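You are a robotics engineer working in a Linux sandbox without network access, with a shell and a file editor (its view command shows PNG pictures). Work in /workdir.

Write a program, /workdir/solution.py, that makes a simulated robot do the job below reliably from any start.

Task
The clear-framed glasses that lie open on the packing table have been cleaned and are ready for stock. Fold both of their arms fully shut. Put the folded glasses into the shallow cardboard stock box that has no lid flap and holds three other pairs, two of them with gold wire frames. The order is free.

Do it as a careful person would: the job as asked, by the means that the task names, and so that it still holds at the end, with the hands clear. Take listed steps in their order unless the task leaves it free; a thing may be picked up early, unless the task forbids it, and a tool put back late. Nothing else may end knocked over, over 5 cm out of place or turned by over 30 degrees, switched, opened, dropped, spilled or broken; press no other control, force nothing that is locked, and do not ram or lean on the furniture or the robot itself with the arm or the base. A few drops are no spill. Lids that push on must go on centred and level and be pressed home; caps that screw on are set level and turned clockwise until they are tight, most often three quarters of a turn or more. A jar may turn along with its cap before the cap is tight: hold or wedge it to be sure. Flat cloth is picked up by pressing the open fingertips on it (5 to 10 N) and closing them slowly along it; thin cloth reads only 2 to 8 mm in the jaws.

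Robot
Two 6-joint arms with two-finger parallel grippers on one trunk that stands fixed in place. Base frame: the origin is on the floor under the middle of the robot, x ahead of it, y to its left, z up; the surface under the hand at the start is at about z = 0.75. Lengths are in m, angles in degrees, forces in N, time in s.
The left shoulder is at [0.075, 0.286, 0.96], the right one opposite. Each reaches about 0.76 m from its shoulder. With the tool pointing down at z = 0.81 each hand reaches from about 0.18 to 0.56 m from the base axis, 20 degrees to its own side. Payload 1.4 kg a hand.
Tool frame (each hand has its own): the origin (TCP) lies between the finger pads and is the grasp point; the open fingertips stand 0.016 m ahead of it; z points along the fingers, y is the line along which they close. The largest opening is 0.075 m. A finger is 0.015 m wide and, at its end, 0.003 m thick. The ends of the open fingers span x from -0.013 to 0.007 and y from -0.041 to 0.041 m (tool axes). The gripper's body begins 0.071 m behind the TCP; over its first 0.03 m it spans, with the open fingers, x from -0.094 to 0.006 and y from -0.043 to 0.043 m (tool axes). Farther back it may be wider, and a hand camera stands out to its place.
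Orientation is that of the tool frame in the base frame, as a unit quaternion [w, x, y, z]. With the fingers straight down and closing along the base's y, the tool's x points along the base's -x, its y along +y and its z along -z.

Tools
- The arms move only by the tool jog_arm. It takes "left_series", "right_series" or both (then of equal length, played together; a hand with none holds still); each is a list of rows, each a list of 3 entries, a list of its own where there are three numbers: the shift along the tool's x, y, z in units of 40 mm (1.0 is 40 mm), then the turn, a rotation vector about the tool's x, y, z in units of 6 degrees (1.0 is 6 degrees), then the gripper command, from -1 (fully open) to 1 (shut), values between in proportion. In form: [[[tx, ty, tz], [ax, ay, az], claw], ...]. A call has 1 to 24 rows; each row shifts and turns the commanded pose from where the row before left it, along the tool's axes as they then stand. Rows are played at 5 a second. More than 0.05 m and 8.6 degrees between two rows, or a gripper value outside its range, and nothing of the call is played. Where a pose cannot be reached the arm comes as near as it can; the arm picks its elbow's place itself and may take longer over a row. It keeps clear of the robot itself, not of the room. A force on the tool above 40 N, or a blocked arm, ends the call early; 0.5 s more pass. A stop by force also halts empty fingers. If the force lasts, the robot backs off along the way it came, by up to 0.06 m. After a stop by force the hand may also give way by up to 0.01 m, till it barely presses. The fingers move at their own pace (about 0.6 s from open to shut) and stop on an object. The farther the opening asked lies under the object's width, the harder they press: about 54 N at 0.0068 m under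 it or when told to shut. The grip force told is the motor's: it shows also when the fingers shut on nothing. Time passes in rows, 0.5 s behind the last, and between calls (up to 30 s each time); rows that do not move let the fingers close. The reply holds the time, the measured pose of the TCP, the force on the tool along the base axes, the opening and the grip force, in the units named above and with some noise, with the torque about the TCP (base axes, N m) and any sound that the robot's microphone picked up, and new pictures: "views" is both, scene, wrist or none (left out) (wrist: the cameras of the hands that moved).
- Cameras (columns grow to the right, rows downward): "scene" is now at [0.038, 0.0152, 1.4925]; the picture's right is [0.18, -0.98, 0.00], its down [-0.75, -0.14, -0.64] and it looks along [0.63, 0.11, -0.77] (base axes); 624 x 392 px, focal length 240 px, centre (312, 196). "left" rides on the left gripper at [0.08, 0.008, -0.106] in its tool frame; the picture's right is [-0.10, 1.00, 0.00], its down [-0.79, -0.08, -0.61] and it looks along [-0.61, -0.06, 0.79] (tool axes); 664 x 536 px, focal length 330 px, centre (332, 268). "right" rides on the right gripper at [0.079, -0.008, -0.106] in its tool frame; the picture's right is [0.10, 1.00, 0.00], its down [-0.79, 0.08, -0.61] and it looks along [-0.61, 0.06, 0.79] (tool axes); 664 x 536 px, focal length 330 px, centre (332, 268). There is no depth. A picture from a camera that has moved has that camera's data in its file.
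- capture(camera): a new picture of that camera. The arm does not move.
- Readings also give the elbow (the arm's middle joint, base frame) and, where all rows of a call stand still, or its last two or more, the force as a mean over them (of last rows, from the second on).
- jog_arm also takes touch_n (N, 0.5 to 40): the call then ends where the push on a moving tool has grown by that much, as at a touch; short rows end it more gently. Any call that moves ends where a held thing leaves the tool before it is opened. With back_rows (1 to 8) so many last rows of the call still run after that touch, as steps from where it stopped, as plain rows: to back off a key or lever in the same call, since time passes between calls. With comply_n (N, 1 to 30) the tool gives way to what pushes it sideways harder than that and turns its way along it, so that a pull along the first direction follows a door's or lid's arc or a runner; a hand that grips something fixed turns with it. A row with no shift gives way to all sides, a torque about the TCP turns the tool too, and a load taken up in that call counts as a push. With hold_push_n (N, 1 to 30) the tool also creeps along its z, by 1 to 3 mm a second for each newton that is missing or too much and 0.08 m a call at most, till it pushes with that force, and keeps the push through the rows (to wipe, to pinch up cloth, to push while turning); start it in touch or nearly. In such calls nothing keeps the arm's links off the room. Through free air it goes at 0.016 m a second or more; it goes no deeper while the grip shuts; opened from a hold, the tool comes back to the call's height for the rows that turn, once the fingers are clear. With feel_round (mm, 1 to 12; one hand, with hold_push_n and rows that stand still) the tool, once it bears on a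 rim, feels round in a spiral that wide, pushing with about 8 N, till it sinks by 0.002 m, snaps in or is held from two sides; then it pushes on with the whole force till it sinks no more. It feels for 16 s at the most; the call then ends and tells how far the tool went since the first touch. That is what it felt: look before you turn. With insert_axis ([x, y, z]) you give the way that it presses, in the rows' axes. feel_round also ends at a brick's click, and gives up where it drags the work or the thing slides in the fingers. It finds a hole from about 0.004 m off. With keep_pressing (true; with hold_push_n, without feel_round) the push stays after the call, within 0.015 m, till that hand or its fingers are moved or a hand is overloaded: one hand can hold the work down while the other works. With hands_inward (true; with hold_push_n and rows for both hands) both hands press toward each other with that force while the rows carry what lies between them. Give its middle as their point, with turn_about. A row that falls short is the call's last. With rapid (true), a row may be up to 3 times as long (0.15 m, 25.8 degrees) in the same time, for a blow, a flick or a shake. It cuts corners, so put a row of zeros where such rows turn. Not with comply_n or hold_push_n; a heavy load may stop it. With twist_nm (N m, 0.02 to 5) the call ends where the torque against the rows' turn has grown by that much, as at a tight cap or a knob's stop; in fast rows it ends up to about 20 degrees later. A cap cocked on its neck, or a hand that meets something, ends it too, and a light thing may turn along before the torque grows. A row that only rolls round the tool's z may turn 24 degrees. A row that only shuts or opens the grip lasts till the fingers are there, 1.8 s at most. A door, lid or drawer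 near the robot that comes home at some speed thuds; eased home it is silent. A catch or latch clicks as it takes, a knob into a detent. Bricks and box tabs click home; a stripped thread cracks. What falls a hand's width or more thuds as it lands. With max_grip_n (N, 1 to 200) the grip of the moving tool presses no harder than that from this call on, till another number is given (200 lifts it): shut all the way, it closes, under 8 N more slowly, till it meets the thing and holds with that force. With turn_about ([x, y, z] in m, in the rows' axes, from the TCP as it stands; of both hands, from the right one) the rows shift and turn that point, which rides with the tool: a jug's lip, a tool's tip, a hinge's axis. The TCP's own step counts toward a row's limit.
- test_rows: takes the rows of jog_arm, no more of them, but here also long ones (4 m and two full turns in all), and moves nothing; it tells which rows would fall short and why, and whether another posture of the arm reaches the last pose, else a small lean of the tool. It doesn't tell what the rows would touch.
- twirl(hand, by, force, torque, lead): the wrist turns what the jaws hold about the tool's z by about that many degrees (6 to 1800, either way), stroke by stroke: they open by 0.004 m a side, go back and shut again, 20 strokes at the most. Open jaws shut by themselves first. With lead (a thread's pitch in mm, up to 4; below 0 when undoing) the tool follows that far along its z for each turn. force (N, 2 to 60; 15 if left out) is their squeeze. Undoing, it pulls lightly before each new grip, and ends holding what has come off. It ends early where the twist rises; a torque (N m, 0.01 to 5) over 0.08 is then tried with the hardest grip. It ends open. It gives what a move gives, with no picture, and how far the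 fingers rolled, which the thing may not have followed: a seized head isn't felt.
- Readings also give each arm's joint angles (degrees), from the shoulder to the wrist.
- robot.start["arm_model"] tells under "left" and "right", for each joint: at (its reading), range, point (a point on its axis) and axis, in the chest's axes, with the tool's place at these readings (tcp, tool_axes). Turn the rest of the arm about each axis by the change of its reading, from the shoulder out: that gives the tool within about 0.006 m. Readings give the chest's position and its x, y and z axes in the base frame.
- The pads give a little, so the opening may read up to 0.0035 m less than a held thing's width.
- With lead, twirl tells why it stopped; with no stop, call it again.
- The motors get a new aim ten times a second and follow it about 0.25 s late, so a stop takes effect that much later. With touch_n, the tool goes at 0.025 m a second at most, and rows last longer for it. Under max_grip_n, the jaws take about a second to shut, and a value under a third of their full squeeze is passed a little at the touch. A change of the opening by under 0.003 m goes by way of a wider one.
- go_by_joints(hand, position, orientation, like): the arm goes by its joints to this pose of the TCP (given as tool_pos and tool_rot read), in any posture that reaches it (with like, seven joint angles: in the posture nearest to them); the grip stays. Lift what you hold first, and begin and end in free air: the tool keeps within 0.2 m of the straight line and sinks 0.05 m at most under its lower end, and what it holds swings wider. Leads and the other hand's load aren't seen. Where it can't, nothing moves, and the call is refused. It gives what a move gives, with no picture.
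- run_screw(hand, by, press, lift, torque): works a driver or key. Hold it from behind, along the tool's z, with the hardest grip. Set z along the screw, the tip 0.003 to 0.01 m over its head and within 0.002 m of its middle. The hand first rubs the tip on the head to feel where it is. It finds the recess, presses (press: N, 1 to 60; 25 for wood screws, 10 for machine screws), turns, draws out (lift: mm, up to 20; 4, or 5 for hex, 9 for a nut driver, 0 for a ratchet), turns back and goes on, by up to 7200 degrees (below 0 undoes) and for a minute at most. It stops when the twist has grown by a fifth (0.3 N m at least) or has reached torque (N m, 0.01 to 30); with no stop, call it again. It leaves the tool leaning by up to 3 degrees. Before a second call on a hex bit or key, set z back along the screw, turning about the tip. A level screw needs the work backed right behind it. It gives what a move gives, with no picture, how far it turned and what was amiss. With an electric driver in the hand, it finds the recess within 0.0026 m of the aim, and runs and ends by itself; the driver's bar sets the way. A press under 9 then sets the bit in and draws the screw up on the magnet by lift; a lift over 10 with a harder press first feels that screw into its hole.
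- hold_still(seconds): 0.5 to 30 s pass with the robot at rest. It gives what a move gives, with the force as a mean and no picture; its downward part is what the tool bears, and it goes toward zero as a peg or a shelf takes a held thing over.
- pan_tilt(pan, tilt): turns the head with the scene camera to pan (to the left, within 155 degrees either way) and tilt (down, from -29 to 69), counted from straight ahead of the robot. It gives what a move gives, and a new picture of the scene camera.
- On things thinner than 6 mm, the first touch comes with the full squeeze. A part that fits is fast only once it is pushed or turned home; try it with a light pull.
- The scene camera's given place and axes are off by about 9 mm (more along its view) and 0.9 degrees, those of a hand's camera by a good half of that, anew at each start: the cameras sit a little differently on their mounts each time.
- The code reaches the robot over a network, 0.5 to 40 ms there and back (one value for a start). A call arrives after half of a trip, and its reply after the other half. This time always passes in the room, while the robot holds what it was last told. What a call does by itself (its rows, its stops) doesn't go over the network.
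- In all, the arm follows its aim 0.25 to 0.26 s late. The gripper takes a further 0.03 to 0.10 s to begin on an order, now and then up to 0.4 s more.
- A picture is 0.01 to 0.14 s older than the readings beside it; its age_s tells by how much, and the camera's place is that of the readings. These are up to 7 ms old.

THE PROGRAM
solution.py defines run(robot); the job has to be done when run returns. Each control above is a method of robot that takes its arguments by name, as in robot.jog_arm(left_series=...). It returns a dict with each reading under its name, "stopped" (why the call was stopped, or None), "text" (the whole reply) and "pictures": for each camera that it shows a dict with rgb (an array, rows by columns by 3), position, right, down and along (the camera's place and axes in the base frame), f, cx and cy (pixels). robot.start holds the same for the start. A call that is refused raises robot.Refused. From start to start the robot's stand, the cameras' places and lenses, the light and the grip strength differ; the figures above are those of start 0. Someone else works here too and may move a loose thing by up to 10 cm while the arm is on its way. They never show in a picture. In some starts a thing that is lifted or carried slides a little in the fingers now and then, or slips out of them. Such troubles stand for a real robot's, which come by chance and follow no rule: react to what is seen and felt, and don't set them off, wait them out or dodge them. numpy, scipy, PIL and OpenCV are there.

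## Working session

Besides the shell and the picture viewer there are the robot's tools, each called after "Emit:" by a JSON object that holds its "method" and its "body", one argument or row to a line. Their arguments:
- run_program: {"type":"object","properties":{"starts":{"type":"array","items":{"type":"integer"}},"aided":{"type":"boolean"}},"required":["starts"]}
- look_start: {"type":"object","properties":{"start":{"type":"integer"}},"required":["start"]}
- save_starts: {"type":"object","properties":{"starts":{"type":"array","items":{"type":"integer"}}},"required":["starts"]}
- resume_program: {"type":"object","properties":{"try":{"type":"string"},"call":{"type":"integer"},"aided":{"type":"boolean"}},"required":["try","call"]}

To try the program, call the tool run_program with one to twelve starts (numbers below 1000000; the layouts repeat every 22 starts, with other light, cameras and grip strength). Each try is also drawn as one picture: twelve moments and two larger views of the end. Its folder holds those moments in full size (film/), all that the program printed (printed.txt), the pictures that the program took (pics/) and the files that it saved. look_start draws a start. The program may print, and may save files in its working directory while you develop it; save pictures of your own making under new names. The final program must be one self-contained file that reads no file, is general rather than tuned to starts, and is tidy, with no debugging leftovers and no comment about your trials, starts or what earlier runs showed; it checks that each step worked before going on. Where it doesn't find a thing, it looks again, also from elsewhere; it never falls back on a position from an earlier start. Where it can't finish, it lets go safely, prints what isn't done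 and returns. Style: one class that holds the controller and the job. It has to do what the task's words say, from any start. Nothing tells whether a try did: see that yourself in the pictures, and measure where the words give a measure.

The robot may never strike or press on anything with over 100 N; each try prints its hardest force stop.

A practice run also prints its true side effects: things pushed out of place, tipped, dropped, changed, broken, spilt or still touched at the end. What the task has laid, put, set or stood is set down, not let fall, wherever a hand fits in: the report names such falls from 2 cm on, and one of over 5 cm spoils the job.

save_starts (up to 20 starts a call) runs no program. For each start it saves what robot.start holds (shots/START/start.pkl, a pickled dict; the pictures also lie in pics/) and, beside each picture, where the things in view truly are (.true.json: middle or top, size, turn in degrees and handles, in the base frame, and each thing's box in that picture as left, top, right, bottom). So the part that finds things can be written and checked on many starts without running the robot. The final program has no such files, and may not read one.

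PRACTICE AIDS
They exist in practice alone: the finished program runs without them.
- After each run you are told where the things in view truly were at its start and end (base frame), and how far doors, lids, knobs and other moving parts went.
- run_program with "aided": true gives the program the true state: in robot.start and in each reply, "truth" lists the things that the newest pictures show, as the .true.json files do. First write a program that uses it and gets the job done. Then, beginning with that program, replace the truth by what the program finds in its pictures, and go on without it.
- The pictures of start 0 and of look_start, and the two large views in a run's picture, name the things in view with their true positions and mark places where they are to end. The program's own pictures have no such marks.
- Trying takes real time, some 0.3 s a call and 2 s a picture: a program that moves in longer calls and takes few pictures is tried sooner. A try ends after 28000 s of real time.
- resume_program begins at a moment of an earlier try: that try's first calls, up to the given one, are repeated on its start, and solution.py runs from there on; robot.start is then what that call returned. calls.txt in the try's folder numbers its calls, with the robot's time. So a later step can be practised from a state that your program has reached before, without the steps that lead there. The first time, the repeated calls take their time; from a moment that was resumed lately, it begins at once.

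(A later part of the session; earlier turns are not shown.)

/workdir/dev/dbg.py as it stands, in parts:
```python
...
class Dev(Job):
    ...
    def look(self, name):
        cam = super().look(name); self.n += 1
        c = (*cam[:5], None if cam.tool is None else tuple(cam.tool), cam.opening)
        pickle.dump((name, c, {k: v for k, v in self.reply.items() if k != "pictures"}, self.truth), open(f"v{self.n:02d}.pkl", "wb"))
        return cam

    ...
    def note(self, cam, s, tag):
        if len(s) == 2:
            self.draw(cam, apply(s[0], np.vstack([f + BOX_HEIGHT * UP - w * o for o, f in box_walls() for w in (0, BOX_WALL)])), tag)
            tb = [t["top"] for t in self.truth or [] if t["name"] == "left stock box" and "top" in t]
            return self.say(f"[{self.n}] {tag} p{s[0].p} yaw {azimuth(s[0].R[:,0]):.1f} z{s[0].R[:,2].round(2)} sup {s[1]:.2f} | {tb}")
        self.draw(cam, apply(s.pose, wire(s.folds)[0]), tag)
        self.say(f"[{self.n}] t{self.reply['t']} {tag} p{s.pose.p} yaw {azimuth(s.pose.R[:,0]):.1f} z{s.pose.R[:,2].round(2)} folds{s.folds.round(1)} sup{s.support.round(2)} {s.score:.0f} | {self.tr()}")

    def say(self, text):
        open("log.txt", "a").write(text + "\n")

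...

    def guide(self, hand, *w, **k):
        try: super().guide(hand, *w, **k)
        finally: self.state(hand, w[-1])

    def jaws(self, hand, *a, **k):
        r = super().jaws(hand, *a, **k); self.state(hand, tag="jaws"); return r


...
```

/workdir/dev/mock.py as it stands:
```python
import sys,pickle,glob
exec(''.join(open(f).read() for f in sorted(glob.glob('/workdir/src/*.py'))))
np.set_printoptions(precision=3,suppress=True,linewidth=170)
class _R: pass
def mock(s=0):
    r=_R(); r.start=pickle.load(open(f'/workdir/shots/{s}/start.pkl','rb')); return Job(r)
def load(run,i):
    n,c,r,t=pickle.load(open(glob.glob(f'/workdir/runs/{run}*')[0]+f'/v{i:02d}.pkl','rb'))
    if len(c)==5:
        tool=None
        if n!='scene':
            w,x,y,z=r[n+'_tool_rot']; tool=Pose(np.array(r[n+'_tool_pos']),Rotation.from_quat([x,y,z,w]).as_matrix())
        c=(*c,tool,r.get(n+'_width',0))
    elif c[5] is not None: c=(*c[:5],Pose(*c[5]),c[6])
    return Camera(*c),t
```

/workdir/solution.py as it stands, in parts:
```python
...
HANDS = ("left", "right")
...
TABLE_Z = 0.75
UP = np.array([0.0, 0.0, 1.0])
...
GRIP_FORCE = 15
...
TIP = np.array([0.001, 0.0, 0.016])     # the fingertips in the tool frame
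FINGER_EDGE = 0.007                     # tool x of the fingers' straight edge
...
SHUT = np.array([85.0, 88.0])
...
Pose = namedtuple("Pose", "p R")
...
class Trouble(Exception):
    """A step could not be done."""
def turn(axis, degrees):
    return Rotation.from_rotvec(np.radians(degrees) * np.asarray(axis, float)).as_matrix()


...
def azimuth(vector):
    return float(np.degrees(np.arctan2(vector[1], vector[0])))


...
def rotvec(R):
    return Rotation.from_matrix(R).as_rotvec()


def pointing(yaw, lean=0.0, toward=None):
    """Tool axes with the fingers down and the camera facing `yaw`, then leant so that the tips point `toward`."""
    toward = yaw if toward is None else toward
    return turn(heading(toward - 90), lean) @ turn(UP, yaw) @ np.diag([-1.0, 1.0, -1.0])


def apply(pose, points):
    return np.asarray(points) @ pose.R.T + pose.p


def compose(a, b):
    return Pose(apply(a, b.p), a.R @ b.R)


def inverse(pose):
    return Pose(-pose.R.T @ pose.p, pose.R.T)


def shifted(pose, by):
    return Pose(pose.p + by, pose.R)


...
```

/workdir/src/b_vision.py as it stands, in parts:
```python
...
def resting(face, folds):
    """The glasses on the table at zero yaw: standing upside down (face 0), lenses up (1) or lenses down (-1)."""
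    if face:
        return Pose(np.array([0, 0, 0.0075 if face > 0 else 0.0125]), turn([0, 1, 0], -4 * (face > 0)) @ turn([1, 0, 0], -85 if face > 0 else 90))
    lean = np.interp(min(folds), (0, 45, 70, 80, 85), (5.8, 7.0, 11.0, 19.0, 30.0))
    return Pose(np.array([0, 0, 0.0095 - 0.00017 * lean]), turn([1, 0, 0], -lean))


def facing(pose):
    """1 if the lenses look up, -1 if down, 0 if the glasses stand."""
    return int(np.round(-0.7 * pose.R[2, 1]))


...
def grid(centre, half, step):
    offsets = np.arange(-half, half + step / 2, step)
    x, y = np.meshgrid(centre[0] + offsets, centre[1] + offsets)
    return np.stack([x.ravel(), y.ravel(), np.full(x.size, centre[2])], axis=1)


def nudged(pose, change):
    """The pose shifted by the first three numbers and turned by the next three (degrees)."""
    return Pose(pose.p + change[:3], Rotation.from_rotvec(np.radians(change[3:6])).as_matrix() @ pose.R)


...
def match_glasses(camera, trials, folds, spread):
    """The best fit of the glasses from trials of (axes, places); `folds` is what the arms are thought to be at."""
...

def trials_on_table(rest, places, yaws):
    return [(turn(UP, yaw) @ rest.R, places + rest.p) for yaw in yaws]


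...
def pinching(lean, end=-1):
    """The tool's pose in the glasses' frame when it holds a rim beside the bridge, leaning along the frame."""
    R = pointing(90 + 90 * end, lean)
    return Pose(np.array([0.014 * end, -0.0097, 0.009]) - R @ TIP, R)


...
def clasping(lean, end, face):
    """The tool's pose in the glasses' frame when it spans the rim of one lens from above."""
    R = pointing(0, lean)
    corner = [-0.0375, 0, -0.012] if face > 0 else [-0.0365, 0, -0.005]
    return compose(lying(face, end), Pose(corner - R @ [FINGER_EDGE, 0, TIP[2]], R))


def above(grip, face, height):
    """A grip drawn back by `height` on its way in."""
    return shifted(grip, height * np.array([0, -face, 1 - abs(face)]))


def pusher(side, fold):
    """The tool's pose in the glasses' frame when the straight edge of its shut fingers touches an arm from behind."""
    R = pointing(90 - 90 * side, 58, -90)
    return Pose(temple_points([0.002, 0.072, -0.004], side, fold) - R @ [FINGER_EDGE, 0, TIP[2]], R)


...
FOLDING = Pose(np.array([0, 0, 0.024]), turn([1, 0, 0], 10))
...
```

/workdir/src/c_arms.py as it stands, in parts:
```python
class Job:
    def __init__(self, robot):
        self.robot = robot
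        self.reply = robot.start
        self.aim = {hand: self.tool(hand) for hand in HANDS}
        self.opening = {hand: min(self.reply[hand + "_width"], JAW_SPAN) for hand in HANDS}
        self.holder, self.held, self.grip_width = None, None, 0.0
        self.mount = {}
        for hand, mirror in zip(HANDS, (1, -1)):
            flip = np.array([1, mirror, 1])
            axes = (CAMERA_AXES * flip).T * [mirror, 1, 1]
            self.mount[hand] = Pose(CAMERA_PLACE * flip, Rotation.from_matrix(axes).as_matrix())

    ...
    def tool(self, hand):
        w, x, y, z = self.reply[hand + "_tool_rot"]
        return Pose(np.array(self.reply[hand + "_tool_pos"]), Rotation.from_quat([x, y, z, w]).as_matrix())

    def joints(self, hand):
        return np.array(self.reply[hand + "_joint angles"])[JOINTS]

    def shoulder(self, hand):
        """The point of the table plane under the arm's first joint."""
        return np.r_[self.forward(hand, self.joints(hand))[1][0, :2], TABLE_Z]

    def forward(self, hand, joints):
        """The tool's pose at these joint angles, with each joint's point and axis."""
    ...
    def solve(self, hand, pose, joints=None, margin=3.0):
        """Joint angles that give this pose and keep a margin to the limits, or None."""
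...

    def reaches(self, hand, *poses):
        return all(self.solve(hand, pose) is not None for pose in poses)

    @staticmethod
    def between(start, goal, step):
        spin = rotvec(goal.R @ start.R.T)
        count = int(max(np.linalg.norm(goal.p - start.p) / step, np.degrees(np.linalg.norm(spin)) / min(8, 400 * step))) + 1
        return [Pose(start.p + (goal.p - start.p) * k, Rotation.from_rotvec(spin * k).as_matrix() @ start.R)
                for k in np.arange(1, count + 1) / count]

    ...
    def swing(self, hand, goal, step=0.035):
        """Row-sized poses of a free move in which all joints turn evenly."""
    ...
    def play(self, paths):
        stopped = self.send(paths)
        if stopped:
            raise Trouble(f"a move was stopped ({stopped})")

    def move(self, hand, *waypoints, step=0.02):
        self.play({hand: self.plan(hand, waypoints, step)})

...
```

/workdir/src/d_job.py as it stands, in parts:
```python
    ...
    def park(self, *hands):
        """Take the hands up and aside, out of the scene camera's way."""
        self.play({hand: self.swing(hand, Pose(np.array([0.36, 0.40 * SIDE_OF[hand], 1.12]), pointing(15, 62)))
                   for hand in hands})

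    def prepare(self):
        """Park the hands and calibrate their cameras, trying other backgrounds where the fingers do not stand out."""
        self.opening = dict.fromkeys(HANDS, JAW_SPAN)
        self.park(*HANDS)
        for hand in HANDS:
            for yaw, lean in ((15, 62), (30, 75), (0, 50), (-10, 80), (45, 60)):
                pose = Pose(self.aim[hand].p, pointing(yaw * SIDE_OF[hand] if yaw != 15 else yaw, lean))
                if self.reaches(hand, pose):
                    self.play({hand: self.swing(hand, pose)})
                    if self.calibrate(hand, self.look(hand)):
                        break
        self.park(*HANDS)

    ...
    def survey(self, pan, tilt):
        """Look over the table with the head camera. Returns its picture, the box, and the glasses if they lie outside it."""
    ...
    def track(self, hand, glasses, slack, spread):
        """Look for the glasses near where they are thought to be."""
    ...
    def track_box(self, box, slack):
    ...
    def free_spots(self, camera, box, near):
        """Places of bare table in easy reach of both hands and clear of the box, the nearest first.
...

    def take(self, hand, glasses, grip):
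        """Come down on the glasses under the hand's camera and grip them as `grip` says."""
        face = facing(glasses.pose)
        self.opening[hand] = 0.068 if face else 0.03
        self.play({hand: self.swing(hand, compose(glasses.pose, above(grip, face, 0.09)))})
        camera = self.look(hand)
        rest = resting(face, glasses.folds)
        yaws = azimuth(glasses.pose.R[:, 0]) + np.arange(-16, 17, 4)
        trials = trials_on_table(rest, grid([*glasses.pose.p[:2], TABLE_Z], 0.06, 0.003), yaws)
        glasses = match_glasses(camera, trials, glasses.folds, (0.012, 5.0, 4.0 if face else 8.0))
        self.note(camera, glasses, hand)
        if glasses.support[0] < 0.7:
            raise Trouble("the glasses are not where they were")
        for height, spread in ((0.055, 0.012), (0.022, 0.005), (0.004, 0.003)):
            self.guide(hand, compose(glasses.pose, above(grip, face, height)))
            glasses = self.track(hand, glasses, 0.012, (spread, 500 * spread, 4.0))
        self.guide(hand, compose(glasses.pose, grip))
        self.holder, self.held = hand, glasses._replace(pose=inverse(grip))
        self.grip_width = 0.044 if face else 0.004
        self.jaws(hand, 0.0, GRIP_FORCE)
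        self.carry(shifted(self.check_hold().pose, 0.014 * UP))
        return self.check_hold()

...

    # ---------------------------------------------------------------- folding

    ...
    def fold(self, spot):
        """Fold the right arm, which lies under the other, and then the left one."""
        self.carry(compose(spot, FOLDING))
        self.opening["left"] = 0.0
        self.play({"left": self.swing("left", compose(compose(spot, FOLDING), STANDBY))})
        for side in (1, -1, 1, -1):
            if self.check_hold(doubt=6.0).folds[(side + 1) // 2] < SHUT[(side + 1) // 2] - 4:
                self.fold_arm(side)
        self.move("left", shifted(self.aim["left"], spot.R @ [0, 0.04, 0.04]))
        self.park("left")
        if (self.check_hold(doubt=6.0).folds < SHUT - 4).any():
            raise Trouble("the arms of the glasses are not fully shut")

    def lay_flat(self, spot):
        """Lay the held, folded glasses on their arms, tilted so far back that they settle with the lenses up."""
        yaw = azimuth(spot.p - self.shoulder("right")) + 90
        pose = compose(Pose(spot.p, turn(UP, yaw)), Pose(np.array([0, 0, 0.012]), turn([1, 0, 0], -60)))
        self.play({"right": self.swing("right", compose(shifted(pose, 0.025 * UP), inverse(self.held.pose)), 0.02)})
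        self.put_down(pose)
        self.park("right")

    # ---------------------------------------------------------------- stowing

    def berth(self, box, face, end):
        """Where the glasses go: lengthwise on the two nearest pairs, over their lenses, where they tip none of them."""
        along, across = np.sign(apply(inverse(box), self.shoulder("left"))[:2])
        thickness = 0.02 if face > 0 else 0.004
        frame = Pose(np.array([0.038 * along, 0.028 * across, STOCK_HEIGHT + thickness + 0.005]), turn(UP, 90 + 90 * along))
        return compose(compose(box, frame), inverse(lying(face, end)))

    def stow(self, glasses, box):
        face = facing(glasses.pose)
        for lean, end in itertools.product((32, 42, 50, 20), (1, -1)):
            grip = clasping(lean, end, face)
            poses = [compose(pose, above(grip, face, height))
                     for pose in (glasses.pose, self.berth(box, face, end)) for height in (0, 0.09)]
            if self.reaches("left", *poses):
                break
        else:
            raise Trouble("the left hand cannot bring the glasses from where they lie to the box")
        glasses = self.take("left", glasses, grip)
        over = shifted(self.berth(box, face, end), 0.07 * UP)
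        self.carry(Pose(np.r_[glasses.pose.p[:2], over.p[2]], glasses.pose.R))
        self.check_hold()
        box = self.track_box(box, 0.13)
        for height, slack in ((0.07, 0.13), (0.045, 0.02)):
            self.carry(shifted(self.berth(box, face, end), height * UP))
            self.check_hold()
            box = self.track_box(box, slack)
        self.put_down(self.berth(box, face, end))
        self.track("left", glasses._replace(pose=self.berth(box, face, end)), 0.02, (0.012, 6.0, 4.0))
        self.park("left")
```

```bash
cd /workdir && paste <(cut -c1-62 runs/019_start1/log.txt | awk '{printf "%-64s\n",$0}') <(cut -c1-62 runs/019_start17/log.txt)
```

```text
lean 15 full False w None q[ 23.5  62.   34.4  67.   88.2 -27.  	lean 15 full False w None q[ 23.4  60.1  38.3  65.   88.  -27.
    12.4 16.0 18.6 21.4 24.7 24.1 21.5 17.2 17.1  rot 1.5       	    5.9 8.7 0.9  rot 0.4
    18.2 2.9 7.5 1.9 0.9  rot 0.3                               	    2.4 8.2 2.3 2.2 1.2  rot 0.3
    9.1 3.1 3.9 2.9 5.6 1.8 1.5  rot 0.1                        	    5.8 1.5  rot 0.7
    3.6 3.1 1.5 2.9 2.8 4.5 5.2 1.1  rot 0.1                    	    1.0  rot 0.9
    6.0 3.0 0.9  rot 0.4                                        	    13.6 5.2 0.7  rot 0.2
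    4.7 3.0 1.7 2.9 2.4 2.8 2.7 1.1  rot 0.9                    	    8.7 4.1 3.4 2.5 2.4 0.9  rot 0.9
lean 15 full False w 0.03 q[ 23.9  60.6  37.2  65.5  88.6 -26.  	lean 15 full False w 0.03 q[ 23.7  61.3  36.3  66.5  88.5 -26.
    3.5 3.1 1.9 0.7  rot 0.3                                    	    8.4 4.5 2.1 4.5 3.1 1.0  rot 0.3
    4.0 3.5 3.6 3.6 3.3 3.1 1.7 1.3  rot 0.8                    	    2.8 1.9 1.8 1.5 1.3  rot 0.4
    15.7 4.5 3.9 4.2 4.2 3.9 3.7 3.1 0.8  rot 0.5               	    7.3 7.2 6.5 4.2 1.1  rot 0.2
    3.5 0.6  rot 0.5                                            	    4.7 3.4 1.0  rot 0.2
    10.5 1.9 1.8 1.9 1.0  rot 0.2                               	    11.7 1.0  rot 0.2
    3.2 0.4  rot 0.2                                            	    2.9 2.1 1.5  rot 0.8
lean 15 full True w 0.03 q[ 23.7  60.4  37.7  65.1  88.7 -26.6  	lean 15 full True w 0.03 q[ 23.9  61.5  36.8  66.   88.6 -26.5
    2.3 2.0 1.2  rot 0.5                                        	    8.2 0.4  rot 0.2
    8.5 3.0 2.4 2.0 4.0 3.5 1.5 1.1  rot 0.4                    	    4.4 3.8 2.8 1.1  rot 0.3
    12.9 2.8 0.9  rot 0.4                                       	    9.1 3.2 3.3 3.1 2.9 2.9 2.9 3.5 1.8  rot 0.3
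    3.2 1.6 1.7 1.6 1.5 0.4  rot 0.2                            	    6.2 2.7 0.7  rot 0.1
    9.4 0.3  rot 0.3                                            	    11.1 7.3 5.1 4.2 3.7 2.4 1.2  rot 0.4
    2.0 0.8  rot 0.4                                            	    13.7 6.8 4.4 2.4 1.9 1.8 1.7 1.5 2.2  rot 0.2
lean 15 full True w 0.1 q[ 23.9  60.6  37.2  65.5  88.5 -26.6]  	lean 15 full True w 0.1 q[ 24.   60.9  37.3  65.6  88.9 -26.5]
    2.0 1.6 2.0 2.0 1.7 1.6 2.1 3.7 0.9  rot 0.4                	    5.4 0.8  rot 0.2
    8.7 5.3 2.5 5.4 5.2 1.2  rot 0.1                            	    0.9  rot 0.1
    15.7 2.4 1.8 1.5  rot 0.1                                   	    0.4  rot 0.2
    2.0 2.1 2.1 2.8 1.1  rot 0.4                                	    0.8  rot 0.1
    9.9 1.6 1.4  rot 0.2                                        	    15.5 6.2 1.9 2.4 2.6 1.1  rot 0.2
    2.1 1.2  rot 0.1                                            	    3.2 0.7  rot 0.2
lean 28 full False w None q[ 21.7  45.7  69.1  38.9  82.1 -27.  	lean 28 full False w None q[ 21.7  45.8  68.9  39.   82.1 -27.
    5.4 4.6 0.4  rot 0.5                                        	    9.6 1.0  rot 0.6
    1.1  rot 0.6                                                	    1.7 2.7 2.4 2.4 1.2  rot 0.5
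    1.0  rot 0.6                                                	    6.3 3.9 1.7 1.8 1.9 0.4  rot 0.5
    0.4  rot 0.4                                                	    1.4  rot 0.5
    14.7 6.8 2.6 2.7 2.8 3.5 1.9 1.9 1.5  rot 1.1               	    12.3 3.0 0.7  rot 1.2
    1.1  rot 1.1                                                	    3.4 1.2  rot 1.1
lean 28 full False w 0.03 q[ 21.6  45.2  70.7  38.   81.9 -27.  	lean 28 full False w 0.03 q[ 21.6  45.1  71.1  37.5  81.9 -27.
    16.2 3.5 1.6 1.6 2.0 5.6 5.7 4.4 0.6  rot 0.9               	    14.7 3.1 1.6 0.7  rot 1.0
    3.1 2.3 2.7 3.1 3.7 3.7 1.7 1.5  rot 0.3                    	    1.5 1.7 1.4  rot 0.6
    15.7 4.2 5.8 3.4 1.2  rot 1.0                               	    1.3  rot 0.4
    1.6 1.7 1.8 1.7 2.4 3.7 1.7 1.0  rot 0.4                    	    1.3  rot 0.4
    1.1  rot 1.0                                                	    14.7 2.8 1.2  rot 0.3
    4.6 1.5  rot 1.1                                            	    6.8 1.2  rot 1.2
lean 28 full True w 0.03 q[ 21.5  44.9  71.1  37.5  81.9 -27.8  	lean 28 full True w 0.03 q[ 21.6  46.   69.7  38.2  81.7 -27.9
    10.2 8.0 3.5 2.9 3.0 2.4 2.2 1.5 1.7  rot 0.2               	    6.5 4.4 1.7 1.3  rot 0.2
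    3.7 2.5 2.3 2.4 2.0 1.9 1.7 2.3 1.7  rot 0.4                	    0.9  rot 0.3
    17.9 0.9  rot 0.3                                           	    5.7 3.1 3.8 1.5  rot 0.1
    1.2  rot 0.4                                                	    2.0 1.6 0.8  rot 0.2
    15.7 5.0 1.6 1.8 1.5  rot 0.2                               	    11.6 5.6 2.7 2.0 2.3 2.7 2.5 2.2 1.4  rot 0.3
    3.2 1.4  rot 0.3                                            	    16.2 2.5 0.7  rot 0.3
lean 28 full True w 0.1 q[ 21.7  44.9  71.5  37.1  81.7 -27.6]  	lean 28 full True w 0.1 q[ 21.8  45.4  70.8  37.4  82.1 -27.7]
    13.1 5.2 1.2  rot 0.1                                       	    5.7 5.9 6.0 2.0 3.4 2.6 2.5 1.2  rot 0.3
    0.4  rot 0.4                                                	    2.1 4.3 2.3 2.0 2.0 1.2  rot 0.2
    6.0 4.2 2.5 2.4 2.0 1.7 2.1 0.8  rot 0.2                    	    15.4 5.4 3.6 2.3 1.5  rot 0.2
    4.5 6.2 5.7 1.3  rot 0.2                                    	    3.5 2.5 0.9  rot 0.3
    17.4 4.3 4.4 4.6 1.7 0.6  rot 0.3                           	    15.7 4.0 3.5 1.6 1.8 1.4  rot 0.1
    4.0 1.6 0.5  rot 0.2                                        	    4.4 1.6 1.7 3.2 2.7 3.4 3.2 1.1  rot 0.1
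```

```bash
cd /workdir
python3 - <<'E'
import re
c=open('src/c_arms.py').read()
a=c.index('    def guide(self'); b=c.index('    def jaws(self')
c=c[:a]+'''    def guide(self, hand, *waypoints, step=0.01, tolerance=0.0018):
        """An exact move, in short stretches: the command leads the soft joints by as much as they trail."""
        path, last = [], self.tool(hand)
        for goal in waypoints:
            path += self.between(last, goal, step)
            last = goal
        for first in range(0, len(path), 3):
            aim, now = self.aim[hand], self.tool(hand)
            if self.hindered(hand):
                break
            self.move(hand, *[Pose(pose.p + aim.p - now.p, aim.R @ now.R.T @ pose.R) for pose in path[first:first + 3]])
        for attempt in range(8):
            now = self.tool(hand)
            if np.linalg.norm(last.p - now.p) < tolerance + 0.0002 * attempt or self.hindered(hand):
                break
            _, points, axes = self.forward(hand, self.joints(hand))
            slope = np.vstack([np.cross(axes, now.p - points).T, 0.1 * axes.T])
            miss = np.r_[last.p - now.p, 0.1 * rotvec(last.R @ now.R.T)]
            change = slope @ np.linalg.solve(slope.T @ slope + 1e-3 * np.eye(6), slope.T @ miss)
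            self.move(hand, nudged(self.aim[hand], np.r_[change[:3], np.degrees(change[3:] / 0.1)]))
        if np.linalg.norm(last.p - self.tool(hand).p) > 0.006 + tolerance:
            raise Trouble(f"something holds the {hand} hand back")

    def hindered(self, hand):
        return np.linalg.norm(self.aim[hand].p - self.tool(hand).p) > 0.035 or np.linalg.norm(self.reply[hand + "_force"]) > 28

'''+c[b:]
c=c.replace('''    def reaches(self, hand, *poses):
        return all(self.solve(hand, pose) is not None for pose in poses)
''','''    def bend(self, hand, *poses):
        """The least bend of the elbow among these poses, 0 if one is out of reach. A straight arm is hard to steer."""
        postures = [self.solve(hand, pose) for pose in poses]
        return min(0.0 if joints is None else joints[2] for joints in postures)
''')
open('src/c_arms.py','w').write(c)

v=open('src/b_vision.py').read()
v=v.replace('''def trials_on_table(''','''def trials_in_grip(tool, held):
    """Poses that the glasses can take by sliding and turning between the pads."""
    shifts = grid(np.zeros(3), 0.016, 0.002)[:, [0, 2, 1]]
    turned = [compose(Pose(np.zeros(3), turn([0, 1, 0], angle)), held) for angle in range(-30, 31, 3)]
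    return [(tool.R @ pose.R, apply(tool, pose.p + shifts)) for pose in turned]


def trials_on_table(''')
v=v.replace('''def pusher(side, fold):''','''def toppler(y, height):
    """The tool's pose, from the table under the glasses, when both fingertips are before the lenses."""
    R = pointing(-90, 20)
    return Pose(np.array([0, y, height]) - R @ [FINGER_EDGE, 0, TIP[2]], R)


def pusher(side, fold):''')
open('src/b_vision.py','w').write(v)

d=open('src/d_job.py').read()
d=d.replace("if self.reaches(hand, pose):","if self.bend(hand, pose):")
a=d.index('    def take(self'); b=d.index('    # ---------------------------------------------------------------- folding')
d=d[:a]+'''    def easiest(self, hand, grips, pose):
        """The first of these grips that the arm has in easy reach with the glasses at this pose, else the best."""
        bends = [min(self.bend(hand, *[compose(pose, above(grip, facing(pose), height)) for height in (0, 0.07)]), 48.0)
                 for grip in grips]
        if max(bends, default=0) < 28:
            raise Trouble(f"the glasses are out of the {hand} hand's reach")
        return grips[int(np.argmax(bends))]

    def find(self, hand, glasses):
        """Find the glasses on the table with a hand's camera, near where they are thought to be."""
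        camera, face = self.look(hand), facing(glasses.pose)
        yaws = azimuth(glasses.pose.R[:, 0]) + np.arange(-16, 17, 4)
        trials = trials_on_table(resting(face, glasses.folds), grid([*glasses.pose.p[:2], TABLE_Z], 0.06, 0.003), yaws)
        glasses = match_glasses(camera, trials, glasses.folds, (0.012, 5.0, 4.0 if face else 8.0))
        self.note(camera, glasses, hand)
        if glasses.support[0] < 0.7:
            raise Trouble("the glasses are not where they were")
        return glasses

    def take(self, hand, glasses, grips):
        """Come down on the glasses under the hand's camera, grip them in one of these ways and lift them."""
        face = facing(glasses.pose)
        self.opening[hand] = 0.068 if face else 0.03
        self.play({hand: self.swing(hand, compose(glasses.pose, above(self.easiest(hand, grips, glasses.pose), face, 0.08)))})
        glasses = self.find(hand, glasses)
        grip = self.easiest(hand, grips, glasses.pose)
        for height, spread in ((0.055, 0.012), (0.024, 0.005), (0.006, 0.003)):
            self.guide(hand, compose(glasses.pose, above(grip, face, height)))
            glasses = self.track(hand, glasses, 0.012, (spread, 500 * spread, 4.0))
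        self.guide(hand, compose(glasses.pose, grip))
        self.table[hand] = glasses.pose.p[2] - resting(face, glasses.folds).p[2]
        pose = compose(inverse(self.tool(hand)), glasses.pose)
        self.holder, self.held = hand, glasses._replace(pose=Pose(pose.p * [1, 0, 1] + inverse(grip).p * [0, 1, 0], grip.R.T))
        self.grip_width = 0.044 if face else 0.004
        self.jaws(hand, 0.0, GRIP_FORCE)
        self.carry(shifted(self.check_hold().pose, 0.014 * UP))
        return self.check_hold()

    def check_hold(self, folds=None, doubt=3.0):
        """Make sure that the glasses are in the fingers, and follow them if they have slid. Returns them as seen."""
        hand, camera = self.holder, self.look(self.holder)
        if not 0.35 * self.grip_width < camera.opening < self.grip_width + 0.008:
            raise Trouble(f"the glasses are not in the {hand} hand")
        folds, spread = self.held.folds if folds is None else folds, (0.002, 2.0, doubt)
        pose = compose(camera.tool, self.held.pose)
        seen = match_glasses(camera, [(pose.R, pose.p[None])], folds, spread)
        self.note(camera, seen, hand)
        if seen.support[0] < 0.8:
            slid = match_glasses(camera, trials_in_grip(camera.tool, self.held.pose), folds, spread)
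            self.note(camera, slid, hand + " slid")
            if slid.support[0] > seen.support[0] + 0.15 and slid.score > seen.score:
                seen, pose = slid, slid.pose
        if seen.support[0] < 0.5:
            raise Trouble(f"the {hand} camera has lost the glasses")
        self.held = seen._replace(pose=compose(inverse(camera.tool), pose))
        return seen._replace(pose=pose)

    def carry(self, *poses, step=0.015):
        self.guide(self.holder, *[compose(pose, inverse(self.held.pose)) for pose in poses], step=step, tolerance=0.0025)

    def put_down(self, pose):
        """Lower the held glasses to this pose, let go and draw the fingers back."""
        hand = self.holder
        self.carry(shifted(pose, 0.015 * UP))
        self.check_hold()
        self.carry(pose, step=0.006)
        self.let_go()

    def let_go(self):
        hand, self.holder = self.holder, None
        self.jaws(hand, self.reply[hand + "_width"] + 0.016, GRIP_FORCE)
        back = UP if self.grip_width > 0.02 else compose(self.tool(hand), self.held.pose).R[:, 2]
        self.move(hand, shifted(self.aim[hand], 0.05 * back), shifted(self.aim[hand], 0.05 * back + 0.025 * UP), step=0.012)

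'''+d[b:]
d=d.replace('''        self.carry(compose(spot, FOLDING))
        self.opening["left"] = 0.0''','''        spot = Pose(np.r_[spot.p[:2], self.table["right"]], spot.R)
        self.carry(compose(spot, FOLDING))
        self.opening["left"] = 0.0''')
a=d.index('    def lay_flat(self'); b=d.index('    # ---------------------------------------------------------------- stowing')
d=d[:a]+'''    def lay_flat(self, spot):
        """Stand the held, folded glasses on the table and nudge them over onto their arms, lenses up."""
        foot = Pose(np.r_[spot.p[:2], self.table["right"]], turn(UP, azimuth(spot.p - self.shoulder("right")) + 95))
        pose = compose(foot, resting(0, SHUT))
        self.carry(shifted(pose, 0.022 * UP), step=0.02)
        self.put_down(shifted(pose, 0.001 * UP))
        self.opening["right"] = 0.066
        self.move("right", compose(foot, toppler(-0.03, 0.09)))
        glasses = self.find("right", self.held._replace(pose=pose))
        for height in (0.06, 0.03):
            foot = Pose(glasses.pose.p - resting(0, SHUT).p, turn(UP, azimuth(glasses.pose.R[:, 0])))
            self.guide("right", compose(foot, toppler(-0.03, height)))
            glasses = self.track("right", glasses, 0.012, (0.005, 3.0, 3.0))
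        foot = Pose(glasses.pose.p - resting(0, SHUT).p, turn(UP, azimuth(glasses.pose.R[:, 0])))
        self.guide("right", compose(foot, toppler(-0.015, 0.026)))
        self.guide("right", compose(foot, toppler(0.036, 0.027)), step=0.005, tolerance=0.005)
        self.look("right")
        self.move("right", shifted(self.aim["right"], 0.07 * UP))
        self.park("right")

'''+d[b:]
a=d.index('    def stow(self')
d=d[:a]+'''    def stow(self, glasses, box):
        face = facing(glasses.pose)
        grips = [clasping(lean, end, face) for lean in (32, 38, 44, 50) for end in (1, -1) if self.bend(
            "left", *[shifted(compose(self.berth(box, face, end), clasping(lean, end, face)), height * UP) for height in (0, 0.06)]) > 45]
        glasses = self.take("left", glasses, grips)
        end = np.sign(inverse(self.held.pose).p[0])
        over = shifted(self.berth(box, face, end), 0.06 * UP)
        self.carry(Pose(np.r_[glasses.pose.p[:2], over.p[2]], glasses.pose.R))
        self.check_hold()
        box = self.track_box(box, 0.13)
        for height, slack in ((0.06, 0.13), (0.04, 0.02)):
            self.carry(shifted(self.berth(box, face, end), height * UP))
            self.check_hold()
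            box = self.track_box(box, slack)
        self.put_down(self.berth(box, face, end))
        self.track("left", glasses._replace(pose=self.berth(box, face, end)), 0.02, (0.012, 6.0, 4.0))
        self.park("left")
'''
open('src/d_job.py','w').write(d)
c=open('src/c_arms.py').read()
c=c.replace("        self.mount = {}\n","        self.table = dict.fromkeys(HANDS, TABLE_Z)\n        self.mount = {}\n")
open('src/c_arms.py','w').write(c)
E
cat > dev/e7.py <<'E'

def go(j):
    j.prepare()
    cam, box, s = j.survey(0, 54)
    spot = j.free_spots(cam, box, s.pose.p)[0]; j.say(f"spot {spot.p}")
    j.take("right", s, [pinching(l) for l in (15, 20, 25, 30)])
    j.fold(spot)
    j.lay_flat(spot)
    cam, box, s = j.survey(0, 54)
    j.stow(s, box)
    j.look("scene")
E
cat src/*.py dev/dbg.py dev/e7.py > solution.py; python3 - <<'E'
exec(open('/workdir/dev/mock.py').read())
j=mock(0)
for sp in ([0.462,-0.075],[0.481,-0.053]):
    spot=Pose(np.r_[sp,0.75],np.eye(3))
    foot = Pose(spot.p, turn(UP, azimuth(spot.p - j.shoulder("right")) + 95))
    pose = compose(foot, resting(0, SHUT))
    for l in (15,30): print('stand',l,j.solve('right',compose(pose,pinching(l))))
    for y,h in ((-0.03,0.09),(-0.03,.026),(0.036,.026)): print('top',j.solve('right',compose(foot,toppler(y,h))))
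    flat=compose(foot,shifted(resting(1,SHUT),[0,0.015,0]))
    for l in (32,38,44,50): print('clasp',l,[j.solve('left',compose(flat,above(clasping(l,1,1),1,h))) for h in (0,.08)])
for c in ((0.694,0.086),(0.694,0.156),(0.623,0.156)):
    box=Pose(np.r_[c,0.75],turn(UP,-45))
    for l in (32,38,44,50): print(c,l,[j.bend('left',shifted(compose(j.berth(box,1,1),clasping(l,1,1)),h*UP)) for h in (0,.06)])
E
```

```text
stand 15 [ 25.322  33.811 116.894   1.698  70.699 -98.176]
stand 30 [  18.312   37.717  110.443   11.422   53.159 -107.274]
top [29.408 44.144 71.37  44.532 88.353 -4.542]
top [29.405 48.872 78.126 33.04  88.352 -4.544]
top [ 28.631  35.983 101.357  22.739  88.089  -5.273]
clasp 32 [array([42.507, 48.801, 84.826, 19.776, 79.648, -9.205]), array([41.847, 43.224, 75.356, 34.943, 79.353, -9.808])]
clasp 38 [array([42.022, 45.115, 94.301,  8.033, 78.484, -8.489]), array([41.342, 38.176, 86.167, 23.233, 78.119, -9.077])]
clasp 44 [array([ 41.538,  42.54 , 102.65 ,  -3.733,  77.36 ,  -7.621]), array([40.838, 34.233, 95.653, 11.706, 76.924, -8.185])]
clasp 50 [array([ 41.064,  41.142, 109.947, -15.652,  76.301,  -6.594]), array([ 40.343,  31.338, 104.112,   0.113,  75.796,  -7.124])]
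stand 15 [ 26.754  38.051 108.983   5.287  70.823 -97.925]
stand 30 [  20.194   41.972  102.388   14.718   53.413 -106.434]
top [30.562 51.78  57.726 50.553 88.35  -4.551]
top [30.562 55.528 65.611 38.918 88.35  -4.551]
top [29.832 41.075 92.364 26.633 88.102 -5.237]
clasp 32 [array([ 39.163,  48.852,  84.674,  20.257,  78.679, -11.195]), array([ 38.535,  43.254,  75.261,  35.363,  78.402, -11.767])]
clasp 38 [array([ 38.588,  45.177,  94.105,   8.583,  77.27 , -10.453]), array([ 37.943,  38.304,  85.88 ,  23.813,  76.927, -11.014])]
clasp 44 [array([ 38.01 ,  42.606, 102.42 ,  -3.125,  75.894,  -9.528]), array([ 37.349,  34.371,  95.333,  12.339,  75.487, -10.068])]
clasp 50 [array([ 37.438,  41.193, 109.707, -15.004,  74.58 ,  -8.414]), array([ 36.76 ,  31.479, 103.769,   0.783,  74.109,  -8.92 ])]
(0.694, 0.086) 32 [np.float64(48.364541397099146), np.float64(37.129717130869416)]
(0.694, 0.086) 38 [np.float64(62.8735731102992), np.float64(56.04692099993191)]
(0.694, 0.086) 44 [np.float64(73.91308908363266), np.float64(68.69511089650321)]
(0.694, 0.086) 50 [np.float64(82.60849734839296), np.float64(78.80193323205724)]
(0.694, 0.156) 32 [np.float64(56.26369491712684), np.float64(47.29144213384556)]
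(0.694, 0.156) 38 [np.float64(67.98313506517992), np.float64(61.37069002211295)]
(0.694, 0.156) 44 [np.float64(77.40698535801307), np.float64(72.28106675856182)]
(0.694, 0.156) 50 [np.float64(85.24081744946847), np.float64(81.34754513021852)]
(0.623, 0.156) 32 [np.float64(87.9296169544362), np.float64(82.0628261751584)]
(0.623, 0.156) 38 [np.float64(95.71771365387693), np.float64(90.57516133541645)]
(0.623, 0.156) 44 [np.float64(102.72701475685155), np.float64(98.2613645093774)]
(0.623, 0.156) 50 [np.float64(108.90421596180897), np.float64(105.25709773491918)]
```

Emit:
{"method": "run_program", "body": {
  "starts": [0,1],
  "aided": true
}}

```text
start 0: the program ran to its end; ended at 233 s after 224 calls; force stops 0; side effects: none; picture: runs/020_start0/film.png
truly, at the start (base frame, m): right temple arm middle [0.559, -0.068, 0.758], turned to 0.5 degrees (shut 88.0, open 0.0); left temple arm middle [0.477, -0.164, 0.757], turned to 4.0 degrees (shut 85.0, open 0.0); clear glasses middle [0.568, -0.16, 0.773], turned -129.0 degrees; left stock box top [0.694, 0.086, 0.753], turned -135.0 degrees; gold wire glasses middle [0.636, 0.144, 0.766], turned -133.0 degrees
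truly, at the end (base frame, m): right temple arm middle [0.646, 0.076, 0.779], turned to 87.7 degrees (shut 88.0, open 0.0); left temple arm middle [0.656, 0.072, 0.773], turned to 85.0 degrees (shut 85.0, open 0.0); clear glasses middle [0.645, 0.065, 0.78], turned -35.0 degrees; left stock box top [0.694, 0.086, 0.753], turned -135.0 degrees; clear plastic bag middle [0.458, -0.55, 0.758], its own corners [[0.398, -0.456, 0.759], [0.348, -0.533, 0.762], [0.523, -0.647, 0.753], [0.573, -0.57, 0.759]], 100% lying open; clear plastic bag middle [0.477, -0.529, 0.753], its own corners [[0.426, -0.429, 0.755], [0.369, -0.5, 0.751], [0.532, -0.633, 0.751], [0.589, -0.561, 0.755]], 100% lying open; clear plastic bag middle [0.461, -0.551, 0.755], its own corners [[0.386, -0.468, 0.754], [0.351, -0.551, 0.764], [0.54, -0.637, 0.753], [0.578, -0.553, 0.759]], 100% lying open; clear plastic bag middle [0.483, -0.578, 0.761], its own corners [[0.4, -0.505, 0.761], [0.373, -0.592, 0.765], [0.571, -0.655, 0.761], [0.599, -0.567, 0.762]], 100% lying open; black mailer pile middle [0.364, -0.64, 0.758], turned -142.0 degrees
truly, parts that move: right temple arm turns from 88 (shut) to 0 (open) degrees: 0.5 at the start, 0.5 to 87.7 on the way, 87.7 at the end; left temple arm turns from 85 (shut) to 0 (open) degrees: 4 at the start, 4 to 85 on the way, 85 at the end; corner tab turns from 0 (shut) to 90 (open) degrees: 0 at the start, 0 to 0 on the way, 0 at the end; corner tab turns from 0 (shut) to 90 (open) degrees: 5 at the start, 0 to 5 on the way, 5 at the end; box front wall turns from 0 (shut) to 90 (open) degrees: 0 at the start, 0 to 0 on the way, 0 at the end; box near end wall turns from 0 (shut) to 90 (open) degrees: 3 at the start, 3 to 3 on the way, 3 at the end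; box front wall turns from 0 (shut) to 90 (open) degrees: -0 at the start, -0 to -0 on the way, -0 at the end; box near end wall turns from 0 (shut) to 90 (open) degrees: 0 at the start, 0 to 0 on the way, 0 at the end

start 1: the program ran to its end; ended at 73 s after 68 calls; force stops 0; side effects: clear glasses is still touched; clear glasses right is still touched; picture: runs/020_start1/film.png
truly, at the start (base frame, m): right temple arm middle [0.559, 0.003, 0.758], turned to 0.5 degrees (shut 88.0, open 0.0); left temple arm middle [0.477, -0.093, 0.757], turned to 4.0 degrees (shut 85.0, open 0.0); clear glasses middle [0.568, -0.089, 0.773], turned -130.0 degrees; left stock box top [0.694, 0.156, 0.753], turned -135.0 degrees; clear plastic bag middle [0.477, -0.458, 0.753], its own corners [[0.426, -0.358, 0.755], [0.368, -0.429, 0.751], [0.531, -0.562, 0.751], [0.589, -0.491, 0.755]], 100% lying open
truly, at the end (base frame, m): right temple arm middle [0.452, -0.01, 0.784], turned to 35.1 degrees (shut 88.0, open 0.0); left temple arm middle [0.39, -0.078, 0.788], turned to 5.0 degrees (shut 85.0, open 0.0); clear glasses middle [0.481, -0.066, 0.784], turned -124.0 degrees; left stock box top [0.694, 0.156, 0.753], turned -135.0 degrees; gold wire glasses middle [0.636, 0.214, 0.766], turned -133.0 degrees; gold pilot sunglasses middle [0.686, 0.165, 0.766], turned -137.0 degrees; left stock box middle [0.694, 0.156, 0.779], turned -135.0 degrees; corner tab middle [0.783, -0.052, 0.804], turned to 0.0 degrees (shut 0.0, open 90.0); corner tab middle [0.785, -0.051, 0.807], turned to 5.0 degrees (shut 0.0, open 90.0); brown oval glasses middle [0.735, 0.115, 0.766], turned -135.0 degrees; left temple arm middle [0.738, 0.106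, 0.755], turned to 85.0 degrees (shut 85.0, open 0.0); cutting mat middle [0.668, -0.335, 0.751], turned -135.0 degrees; right temple arm middle [0.745, 0.113, 0.761], turned to 87.6 degrees (shut 88.0, open 0.0); box near end wall middle [0.82, -0.022, 0.803], turned to 0.0 degrees (shut 0.0, open 90.0); box near end wall middle [0.822, -0.021, 0.806], turned to 3.0 degrees (shut 0.0, open 90.0); black lens cloth middle [0.62, -0.411, 0.754], its own corners [[0.607, -0.321, 0.752], [0.628, -0.398, 0.753], [0.624, -0.494, 0.769], [0.628, -0.417, 0.753]], 73% lying open
truly, parts that move: right temple arm turns from 88 (shut) to 0 (open) degrees: 0.5 at the start, 0.5 to 37.9 on the way, 35.1 at the end; left temple arm turns from 85 (shut) to 0 (open) degrees: 4 at the start, 4 to 4 on the way, 4 at the end; left temple arm turns from 85 (shut) to 0 (open) degrees: 4 at the start, 4 to 4 on the way, 4 at the end; corner tab turns from 0 (shut) to 90 (open) degrees: 0 at the start, 0 to 0 on the way, 0 at the end; corner tab turns from 0 (shut) to 90 (open) degrees: 5 at the start, 0 to 5 on the way, 5 at the end; box near end wall turns from 0 (shut) to 90 (open) degrees: 3 at the start, 3 to 3 on the way, 3 at the end; box front wall turns from 0 (shut) to 90 (open) degrees: 0 at the start, 0 to 0 on the way, 0 at the end; box front wall turns from 0 (shut) to 90 (open) degrees: -0 at the start, -0 to -0 on the way, -0 at the end
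^^^^^^^^^^^^^^^^^^^^^^^^^^^
  File "solution.py", line 899, in guide
    try: super().guide(hand, *w, **k)
         ~~~~~~~~~~~~~^^^^^^^^^^^^^^^
  File "solution.py", line 544, in guide
    raise Trouble(f"something holds the {hand} hand back")
<run_path>.Trouble: something holds the left hand back
```

```bash
cd /workdir && cat > dev/l.sh <<'E'
#!/bin/bash
# l.sh RUN from [to]: compact log from view number on
f=$(ls -d /workdir/runs/$1* | head -1)/log.txt
awk -v a=$2 -v b=${3:-999} '{ if (match($0,/^\[[0-9]+\]/)) n=substr($0,2,RLENGTH-2)+0; if (n>=a && n<=b) print }' $f | sed 's/  */ /g; s/\[ /[/g; s/ \]/]/g' | cut -c1-200
E
chmod +x dev/l.sh; dev/l.sh 020_start0 28; echo; dev/l.sh 020_start1 26
```

```text
[28] t116.3 right p[0.4664 -0.0754 0.7733] yaw 47.2 z[0.11 -0.15 0.98] folds[82.8 87.1] sup[1. 1. 0.79] 40 | G[0.473, -0.079, 0.791] y-132.0 t98 l=85.0 r=87.7
[29] t117.5 right p[0.4664 -0.0754 0.7732] yaw 47.1 z[0.11 -0.15 0.98] folds[82.7 87.] sup[1. 1. 0.79] 40 | G[0.473, -0.079, 0.791] y-131.0 t98 l=85.0 r=87.7
[30] t124.6 right p[0.4661 -0.0752 0.7734] yaw 47.2 z[0.11 -0.15 0.98] folds[82.8 87.1] sup[1. 1. 0.79] 38 | G[0.472, -0.078, 0.791] y-131.0 t98 l=85.0 r=87.7
 right p[0.4691 -0.0906 0.8021] err[0.6 1.6 1.1] [0.2 0.1 0.3] lead[3. 2. 6.] F[5.4, 2.3, -2.6] w0.0037 g19.1 
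 right p[0.4668 -0.0921 0.7935] err[-1.7 0.1 -1.5] [-0. 0.2 -0.] lead[-0. -1. -4.] F[-2.9, -1.8, 0.9] w0.0037 g18.4 
[31] t132.7 right p[0.4617 -0.077 0.7659] yaw 125.0 z[-0.39 -0.29 0.87] folds[82.7 86.9] sup[1. 1. 0.79] 40 | G[0.455, -0.078, 0.785] y-53.0 t59 l=84.9 r=87.6
 right p[0.467 -0.0927 0.7801] err[-1.5 -0.5 0.1] [-0.2 0.6 -0.1] lead[1. 0. -3.] F[-1.1, -1.6, 0.9] w0.0037 g19.0 
 jaws right p[0.4693 -0.0919 0.781] err[-0.5 0.1 3.8] [0.3 -0.3 0.] lead[0. 0. 0.] F[-1.3, 0.2, 1.9] w0.0197 g0.1 
[32] t141.1 right p[0.4549 -0.0809 0.7543] yaw 127.3 z[-0.38 -0.28 0.88] folds[83.8 88.3] sup[1. 1. 1.] 84 | G[0.453, -0.079, 0.768] y-53.0 t59 l=85.0 r=87.6
 right p[0.4788 -0.0625 0.8253] err[-0.8 -0.5 -2.] [0.1 0.2 0.] lead[1. 0. -3.] F[-1.8, 0.1, -0.5] w0.0656 g0.1 
[33] t146.6 right p[0.4549 -0.0814 0.7541] yaw 126.6 z[-0.41 -0.3 0.86] folds[84.2 88.7] sup[1. 1. 1.] 96 | G[0.453, -0.079, 0.768] y-53.0 t59 l=85.0 r=87.6
 right p[0.4811 -0.0623 0.7974] err[1.2 0.6 0.3] [0.2 -0.2 0.3] lead[-0. -1. -6.] F[3.3, 1.8, 1.3] w0.0656 g0.1 
[34] t149.7 right p[0.4564 -0.081 0.7537] yaw 127.4 z[-0.39 -0.29 0.87] folds[84. 88.] sup[1. 1. 1.] 102 | G[0.453, -0.079, 0.768] y-53.0 t59 l=85.0 r=87.6
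 right p[0.4681 -0.072 0.7926] err[-1.1 -0.8 -0.2] [-0.2 0.3 -0.6] lead[4. -0. 8.] F[-1.6, 0.2, -2.1] w0.0656 g0.0 
 right p[0.4297 -0.1019 0.7933] err[1. 0.3 -0.5] [-0.2 0.3 0.2] lead[2. 1. 4.] F[5.9, 3.7, -2.2] w0.0656 g0.0 
[36] scene box p[0.7152 0.075 0.751] yaw -45.6 z[-0.03 0. 1.] sup 0.91 | [[0.694, 0.086, 0.753]]
[36] t164.2 scene p[0.4554 -0.1 0.7587] yaw -57.6 z[0.06 0.03 1.] folds[85.5 86.3] sup[0.75 0.58 0.46] 42 | G[0.431, -0.099, 0.763] y-51.0 t5 l=85.0 r=87.6
[36] t164.2 scene p[0.4476 -0.1144 0.7557] yaw 144.0 z[-0.3 -0.45 0.84] folds[88. 79.6] sup[0.75 0.62 0.62] 52 | G[0.431, -0.099, 0.763] y-51.0 t5 l=85.0 r=87.6
[36] t164.2 scene p[0.4544 -0.1063 0.7578] yaw 127.6 z[-0.79 -0.61 0.08] folds[85.2 86.1] sup[0.88 0.88 0.83] 78 | G[0.431, -0.099, 0.763] y-51.0 t5 l=85.0 r=87.6
[36] t164.2 scene p[0.46 -0.1063 0.7631] yaw -53.1 z[-0.8 -0.6 0.01] folds[81.5 87.8] sup[0.89 0.58 0.71] 64 | G[0.431, -0.099, 0.763] y-51.0 t5 l=85.0 r=87.6
[37] t179.8 left p[0.4386 -0.0935 0.7614] yaw 129.0 z[-0.78 -0.63 -0.] folds[84.9 86.9] sup[1. 1. 1.] 82 | G[0.431, -0.099, 0.763] y-51.0 t5 l=85.0 r=87.6
 left p[0.4041 -0.0733 0.8319] err[0.3 -0.4 -0.9] [0.2 -0. -0.] lead[-3. 0. -8.] F[4.5, -2.3, 0.2] w0.0685 g0.1 
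[38] t183.1 left p[0.4399 -0.094 0.76] yaw 129.3 z[-0.77 -0.63 -0.] folds[84.8 86.3] sup[1. 1. 1.] 74 | G[0.431, -0.099, 0.763] y-51.0 t5 l=85.0 r=87.6
 left p[0.4028 -0.0719 0.8003] err[-0.6 -0.3 -0.2] [-0.1 -0.3 -0.1] lead[-2. 1. -6.] F[0.3, 0.6, 1.9] w0.0685 g0.0 
[39] t186.2 left p[0.4398 -0.0929 0.7609] yaw 128.3 z[-0.79 -0.62 -0.02] folds[85.1 88.4] sup[1. 1. 1.] 61 | G[0.431, -0.099, 0.763] y-51.0 t5 l=85.0 r=87.6
 left p[0.4017 -0.0686 0.7814] err[-0.7 0.2 -1.5] [0.1 0.1 0.] lead[-2. 3. -7.] F[0.3, -0.3, 1.1] w0.0685 g0.1 
[40] t189.2 left p[0.4405 -0.0924 0.7599] yaw 128.6 z[-0.78 -0.62 -0.01] folds[84.7 88.8] sup[1. 1. 1.] 60 | G[0.431, -0.099, 0.763] y-51.0 t5 l=85.0 r=87.6
 left p[0.4015 -0.0674 0.7766] err[-1.5 0.7 0.3] [0.2 -0.2 -0.1] lead[-1. 2. -6.] F[-4.0, 3.1, 3.1] w0.0685 g0.1 
 jaws left p[0.4028 -0.0672 0.7759] err[1.3 -1.4 5.3] [-0.3 -0.5 0.2] lead[0. 0. 0.] F[-0.5, 0.7, 1.9] w0.0461 g13.4 
[41] t193.5 left p[0.4415 -0.0921 0.7595] yaw 129.7 z[-0.77 -0.64 -0.03] folds[84.8 82.] sup[1. 1. 1.] 52 | G[0.43, -0.1, 0.763] y-50.0 t5 l=85.0 r=87.6
 left p[0.4018 -0.0673 0.7893] err[-1. -0.1 -0.5] [0.3 0.2 -0.2] lead[5. -4. 11.] F[-1.0, 2.4, -3.4] w0.0461 g14.0 
[42] t196.9 left p[0.4412 -0.0918 0.7731] yaw 129.5 z[-0.77 -0.63 -0.02] folds[84.8 81.1] sup[1. 1. 1.] 55 | G[0.43, -0.099, 0.776] y-50.0 t4 l=84.9 r=87.6
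 left p[0.4035 -0.0682 0.8699] err[1. -1.5 -0.2] [-0.2 -0.2 0.2] lead[4. -4. 11.] F[-0.7, 1.2, -3.8] w0.0461 g14.2 
[43] t200.4 left p[0.4426 -0.0936 0.8545] yaw 129.9 z[-0.77 -0.64 -0.02] folds[84.7 80.9] sup[1. 1. 1.] 53 | G[0.432, -0.101, 0.857] y-50.0 t4 l=84.8 r=87.5
[44] left box p[0.731 0.0401 0.7505] yaw -43.2 z[-0.01 -0.02 1.] sup 0.60 | [[0.694, 0.086, 0.753]]
 left p[0.6507 0.0742 0.8672] err[-0. -1.1 0.2] [0.1 -0.1 -0.1] lead[1. -1. -5.] F[-11.9, 2.8, -0.7] w0.0461 g13.2 
[45] t210.9 left p[0.6936 0.0538 0.8547] yaw 137.9 z[-0.67 -0.74 -0.04] folds[83.9 82.9] sup[0.87 1. 1.] 38 | G[0.682, 0.043, 0.858] y-42.0 t2 l=84.5 r=87.4
[46] left box p[0.7215 0.0572 0.7484] yaw -45.2 z[-0.04 -0.05 1.] sup 0.74 | [[0.694, 0.086, 0.753]]
 left p[0.6407 0.0934 0.8435] err[-0.2 -0.1 -0.4] [-0.2 0.2 -0.] lead[3. -0. 11.] F[0.3, -0.2, -1.4] w0.0461 g13.4 
[47] t215.2 left p[0.6831 0.0727 0.8312] yaw 135.9 z[-0.7 -0.72 -0.06] folds[84.3 82.5] sup[0.95 1. 1.] 48 | G[0.671, 0.062, 0.834] y-44.0 t4 l=84.4 r=87.3
[48] left box p[0.6999 0.0801 0.7516] yaw -44.8 z[0. 0.01 1.] sup 0.71 | [[0.694, 0.086, 0.753]]
 left p[0.622 0.1197 0.8244] err[0.7 0.3 1.5] [0.4 -0.1 -0.3] lead[3. -1. 12.] F[8.4, -2.8, -1.6] w0.0461 g13.6 
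[49] t218.7 left p[0.6638 0.0979 0.8115] yaw 135.6 z[-0.7 -0.71 -0.] folds[84.3 81.9] sup[1. 1. 1.] 51 | G[0.652, 0.088, 0.815] y-44.0 t1 l=84.3 r=87.3
 left p[0.6205 0.1199 0.8062] err[-0.8 0.5 -1.7] [-0. 0.1 0.2] lead[0. -0. -4.] F[-6.9, 1.4, 1.1] w0.0461 g13.6 
 jaws left p[0.6205 0.1197 0.8065] err[-1. 0.3 2.6] [0.2 0.1 0.1] lead[0. 0. 0.] F[0.0, 0.3, 0.7] w0.0621 g0.0 
[50] t227.3 left p[0.6528 0.0853 0.7821] yaw 141.5 z[-0.62 -0.78 0.05] folds[88. 79.3] sup[0.77 0.79 0.58] 53 | G[0.645, 0.065, 0.78] y-35.0 t26 l=85.0 r=87.7
```

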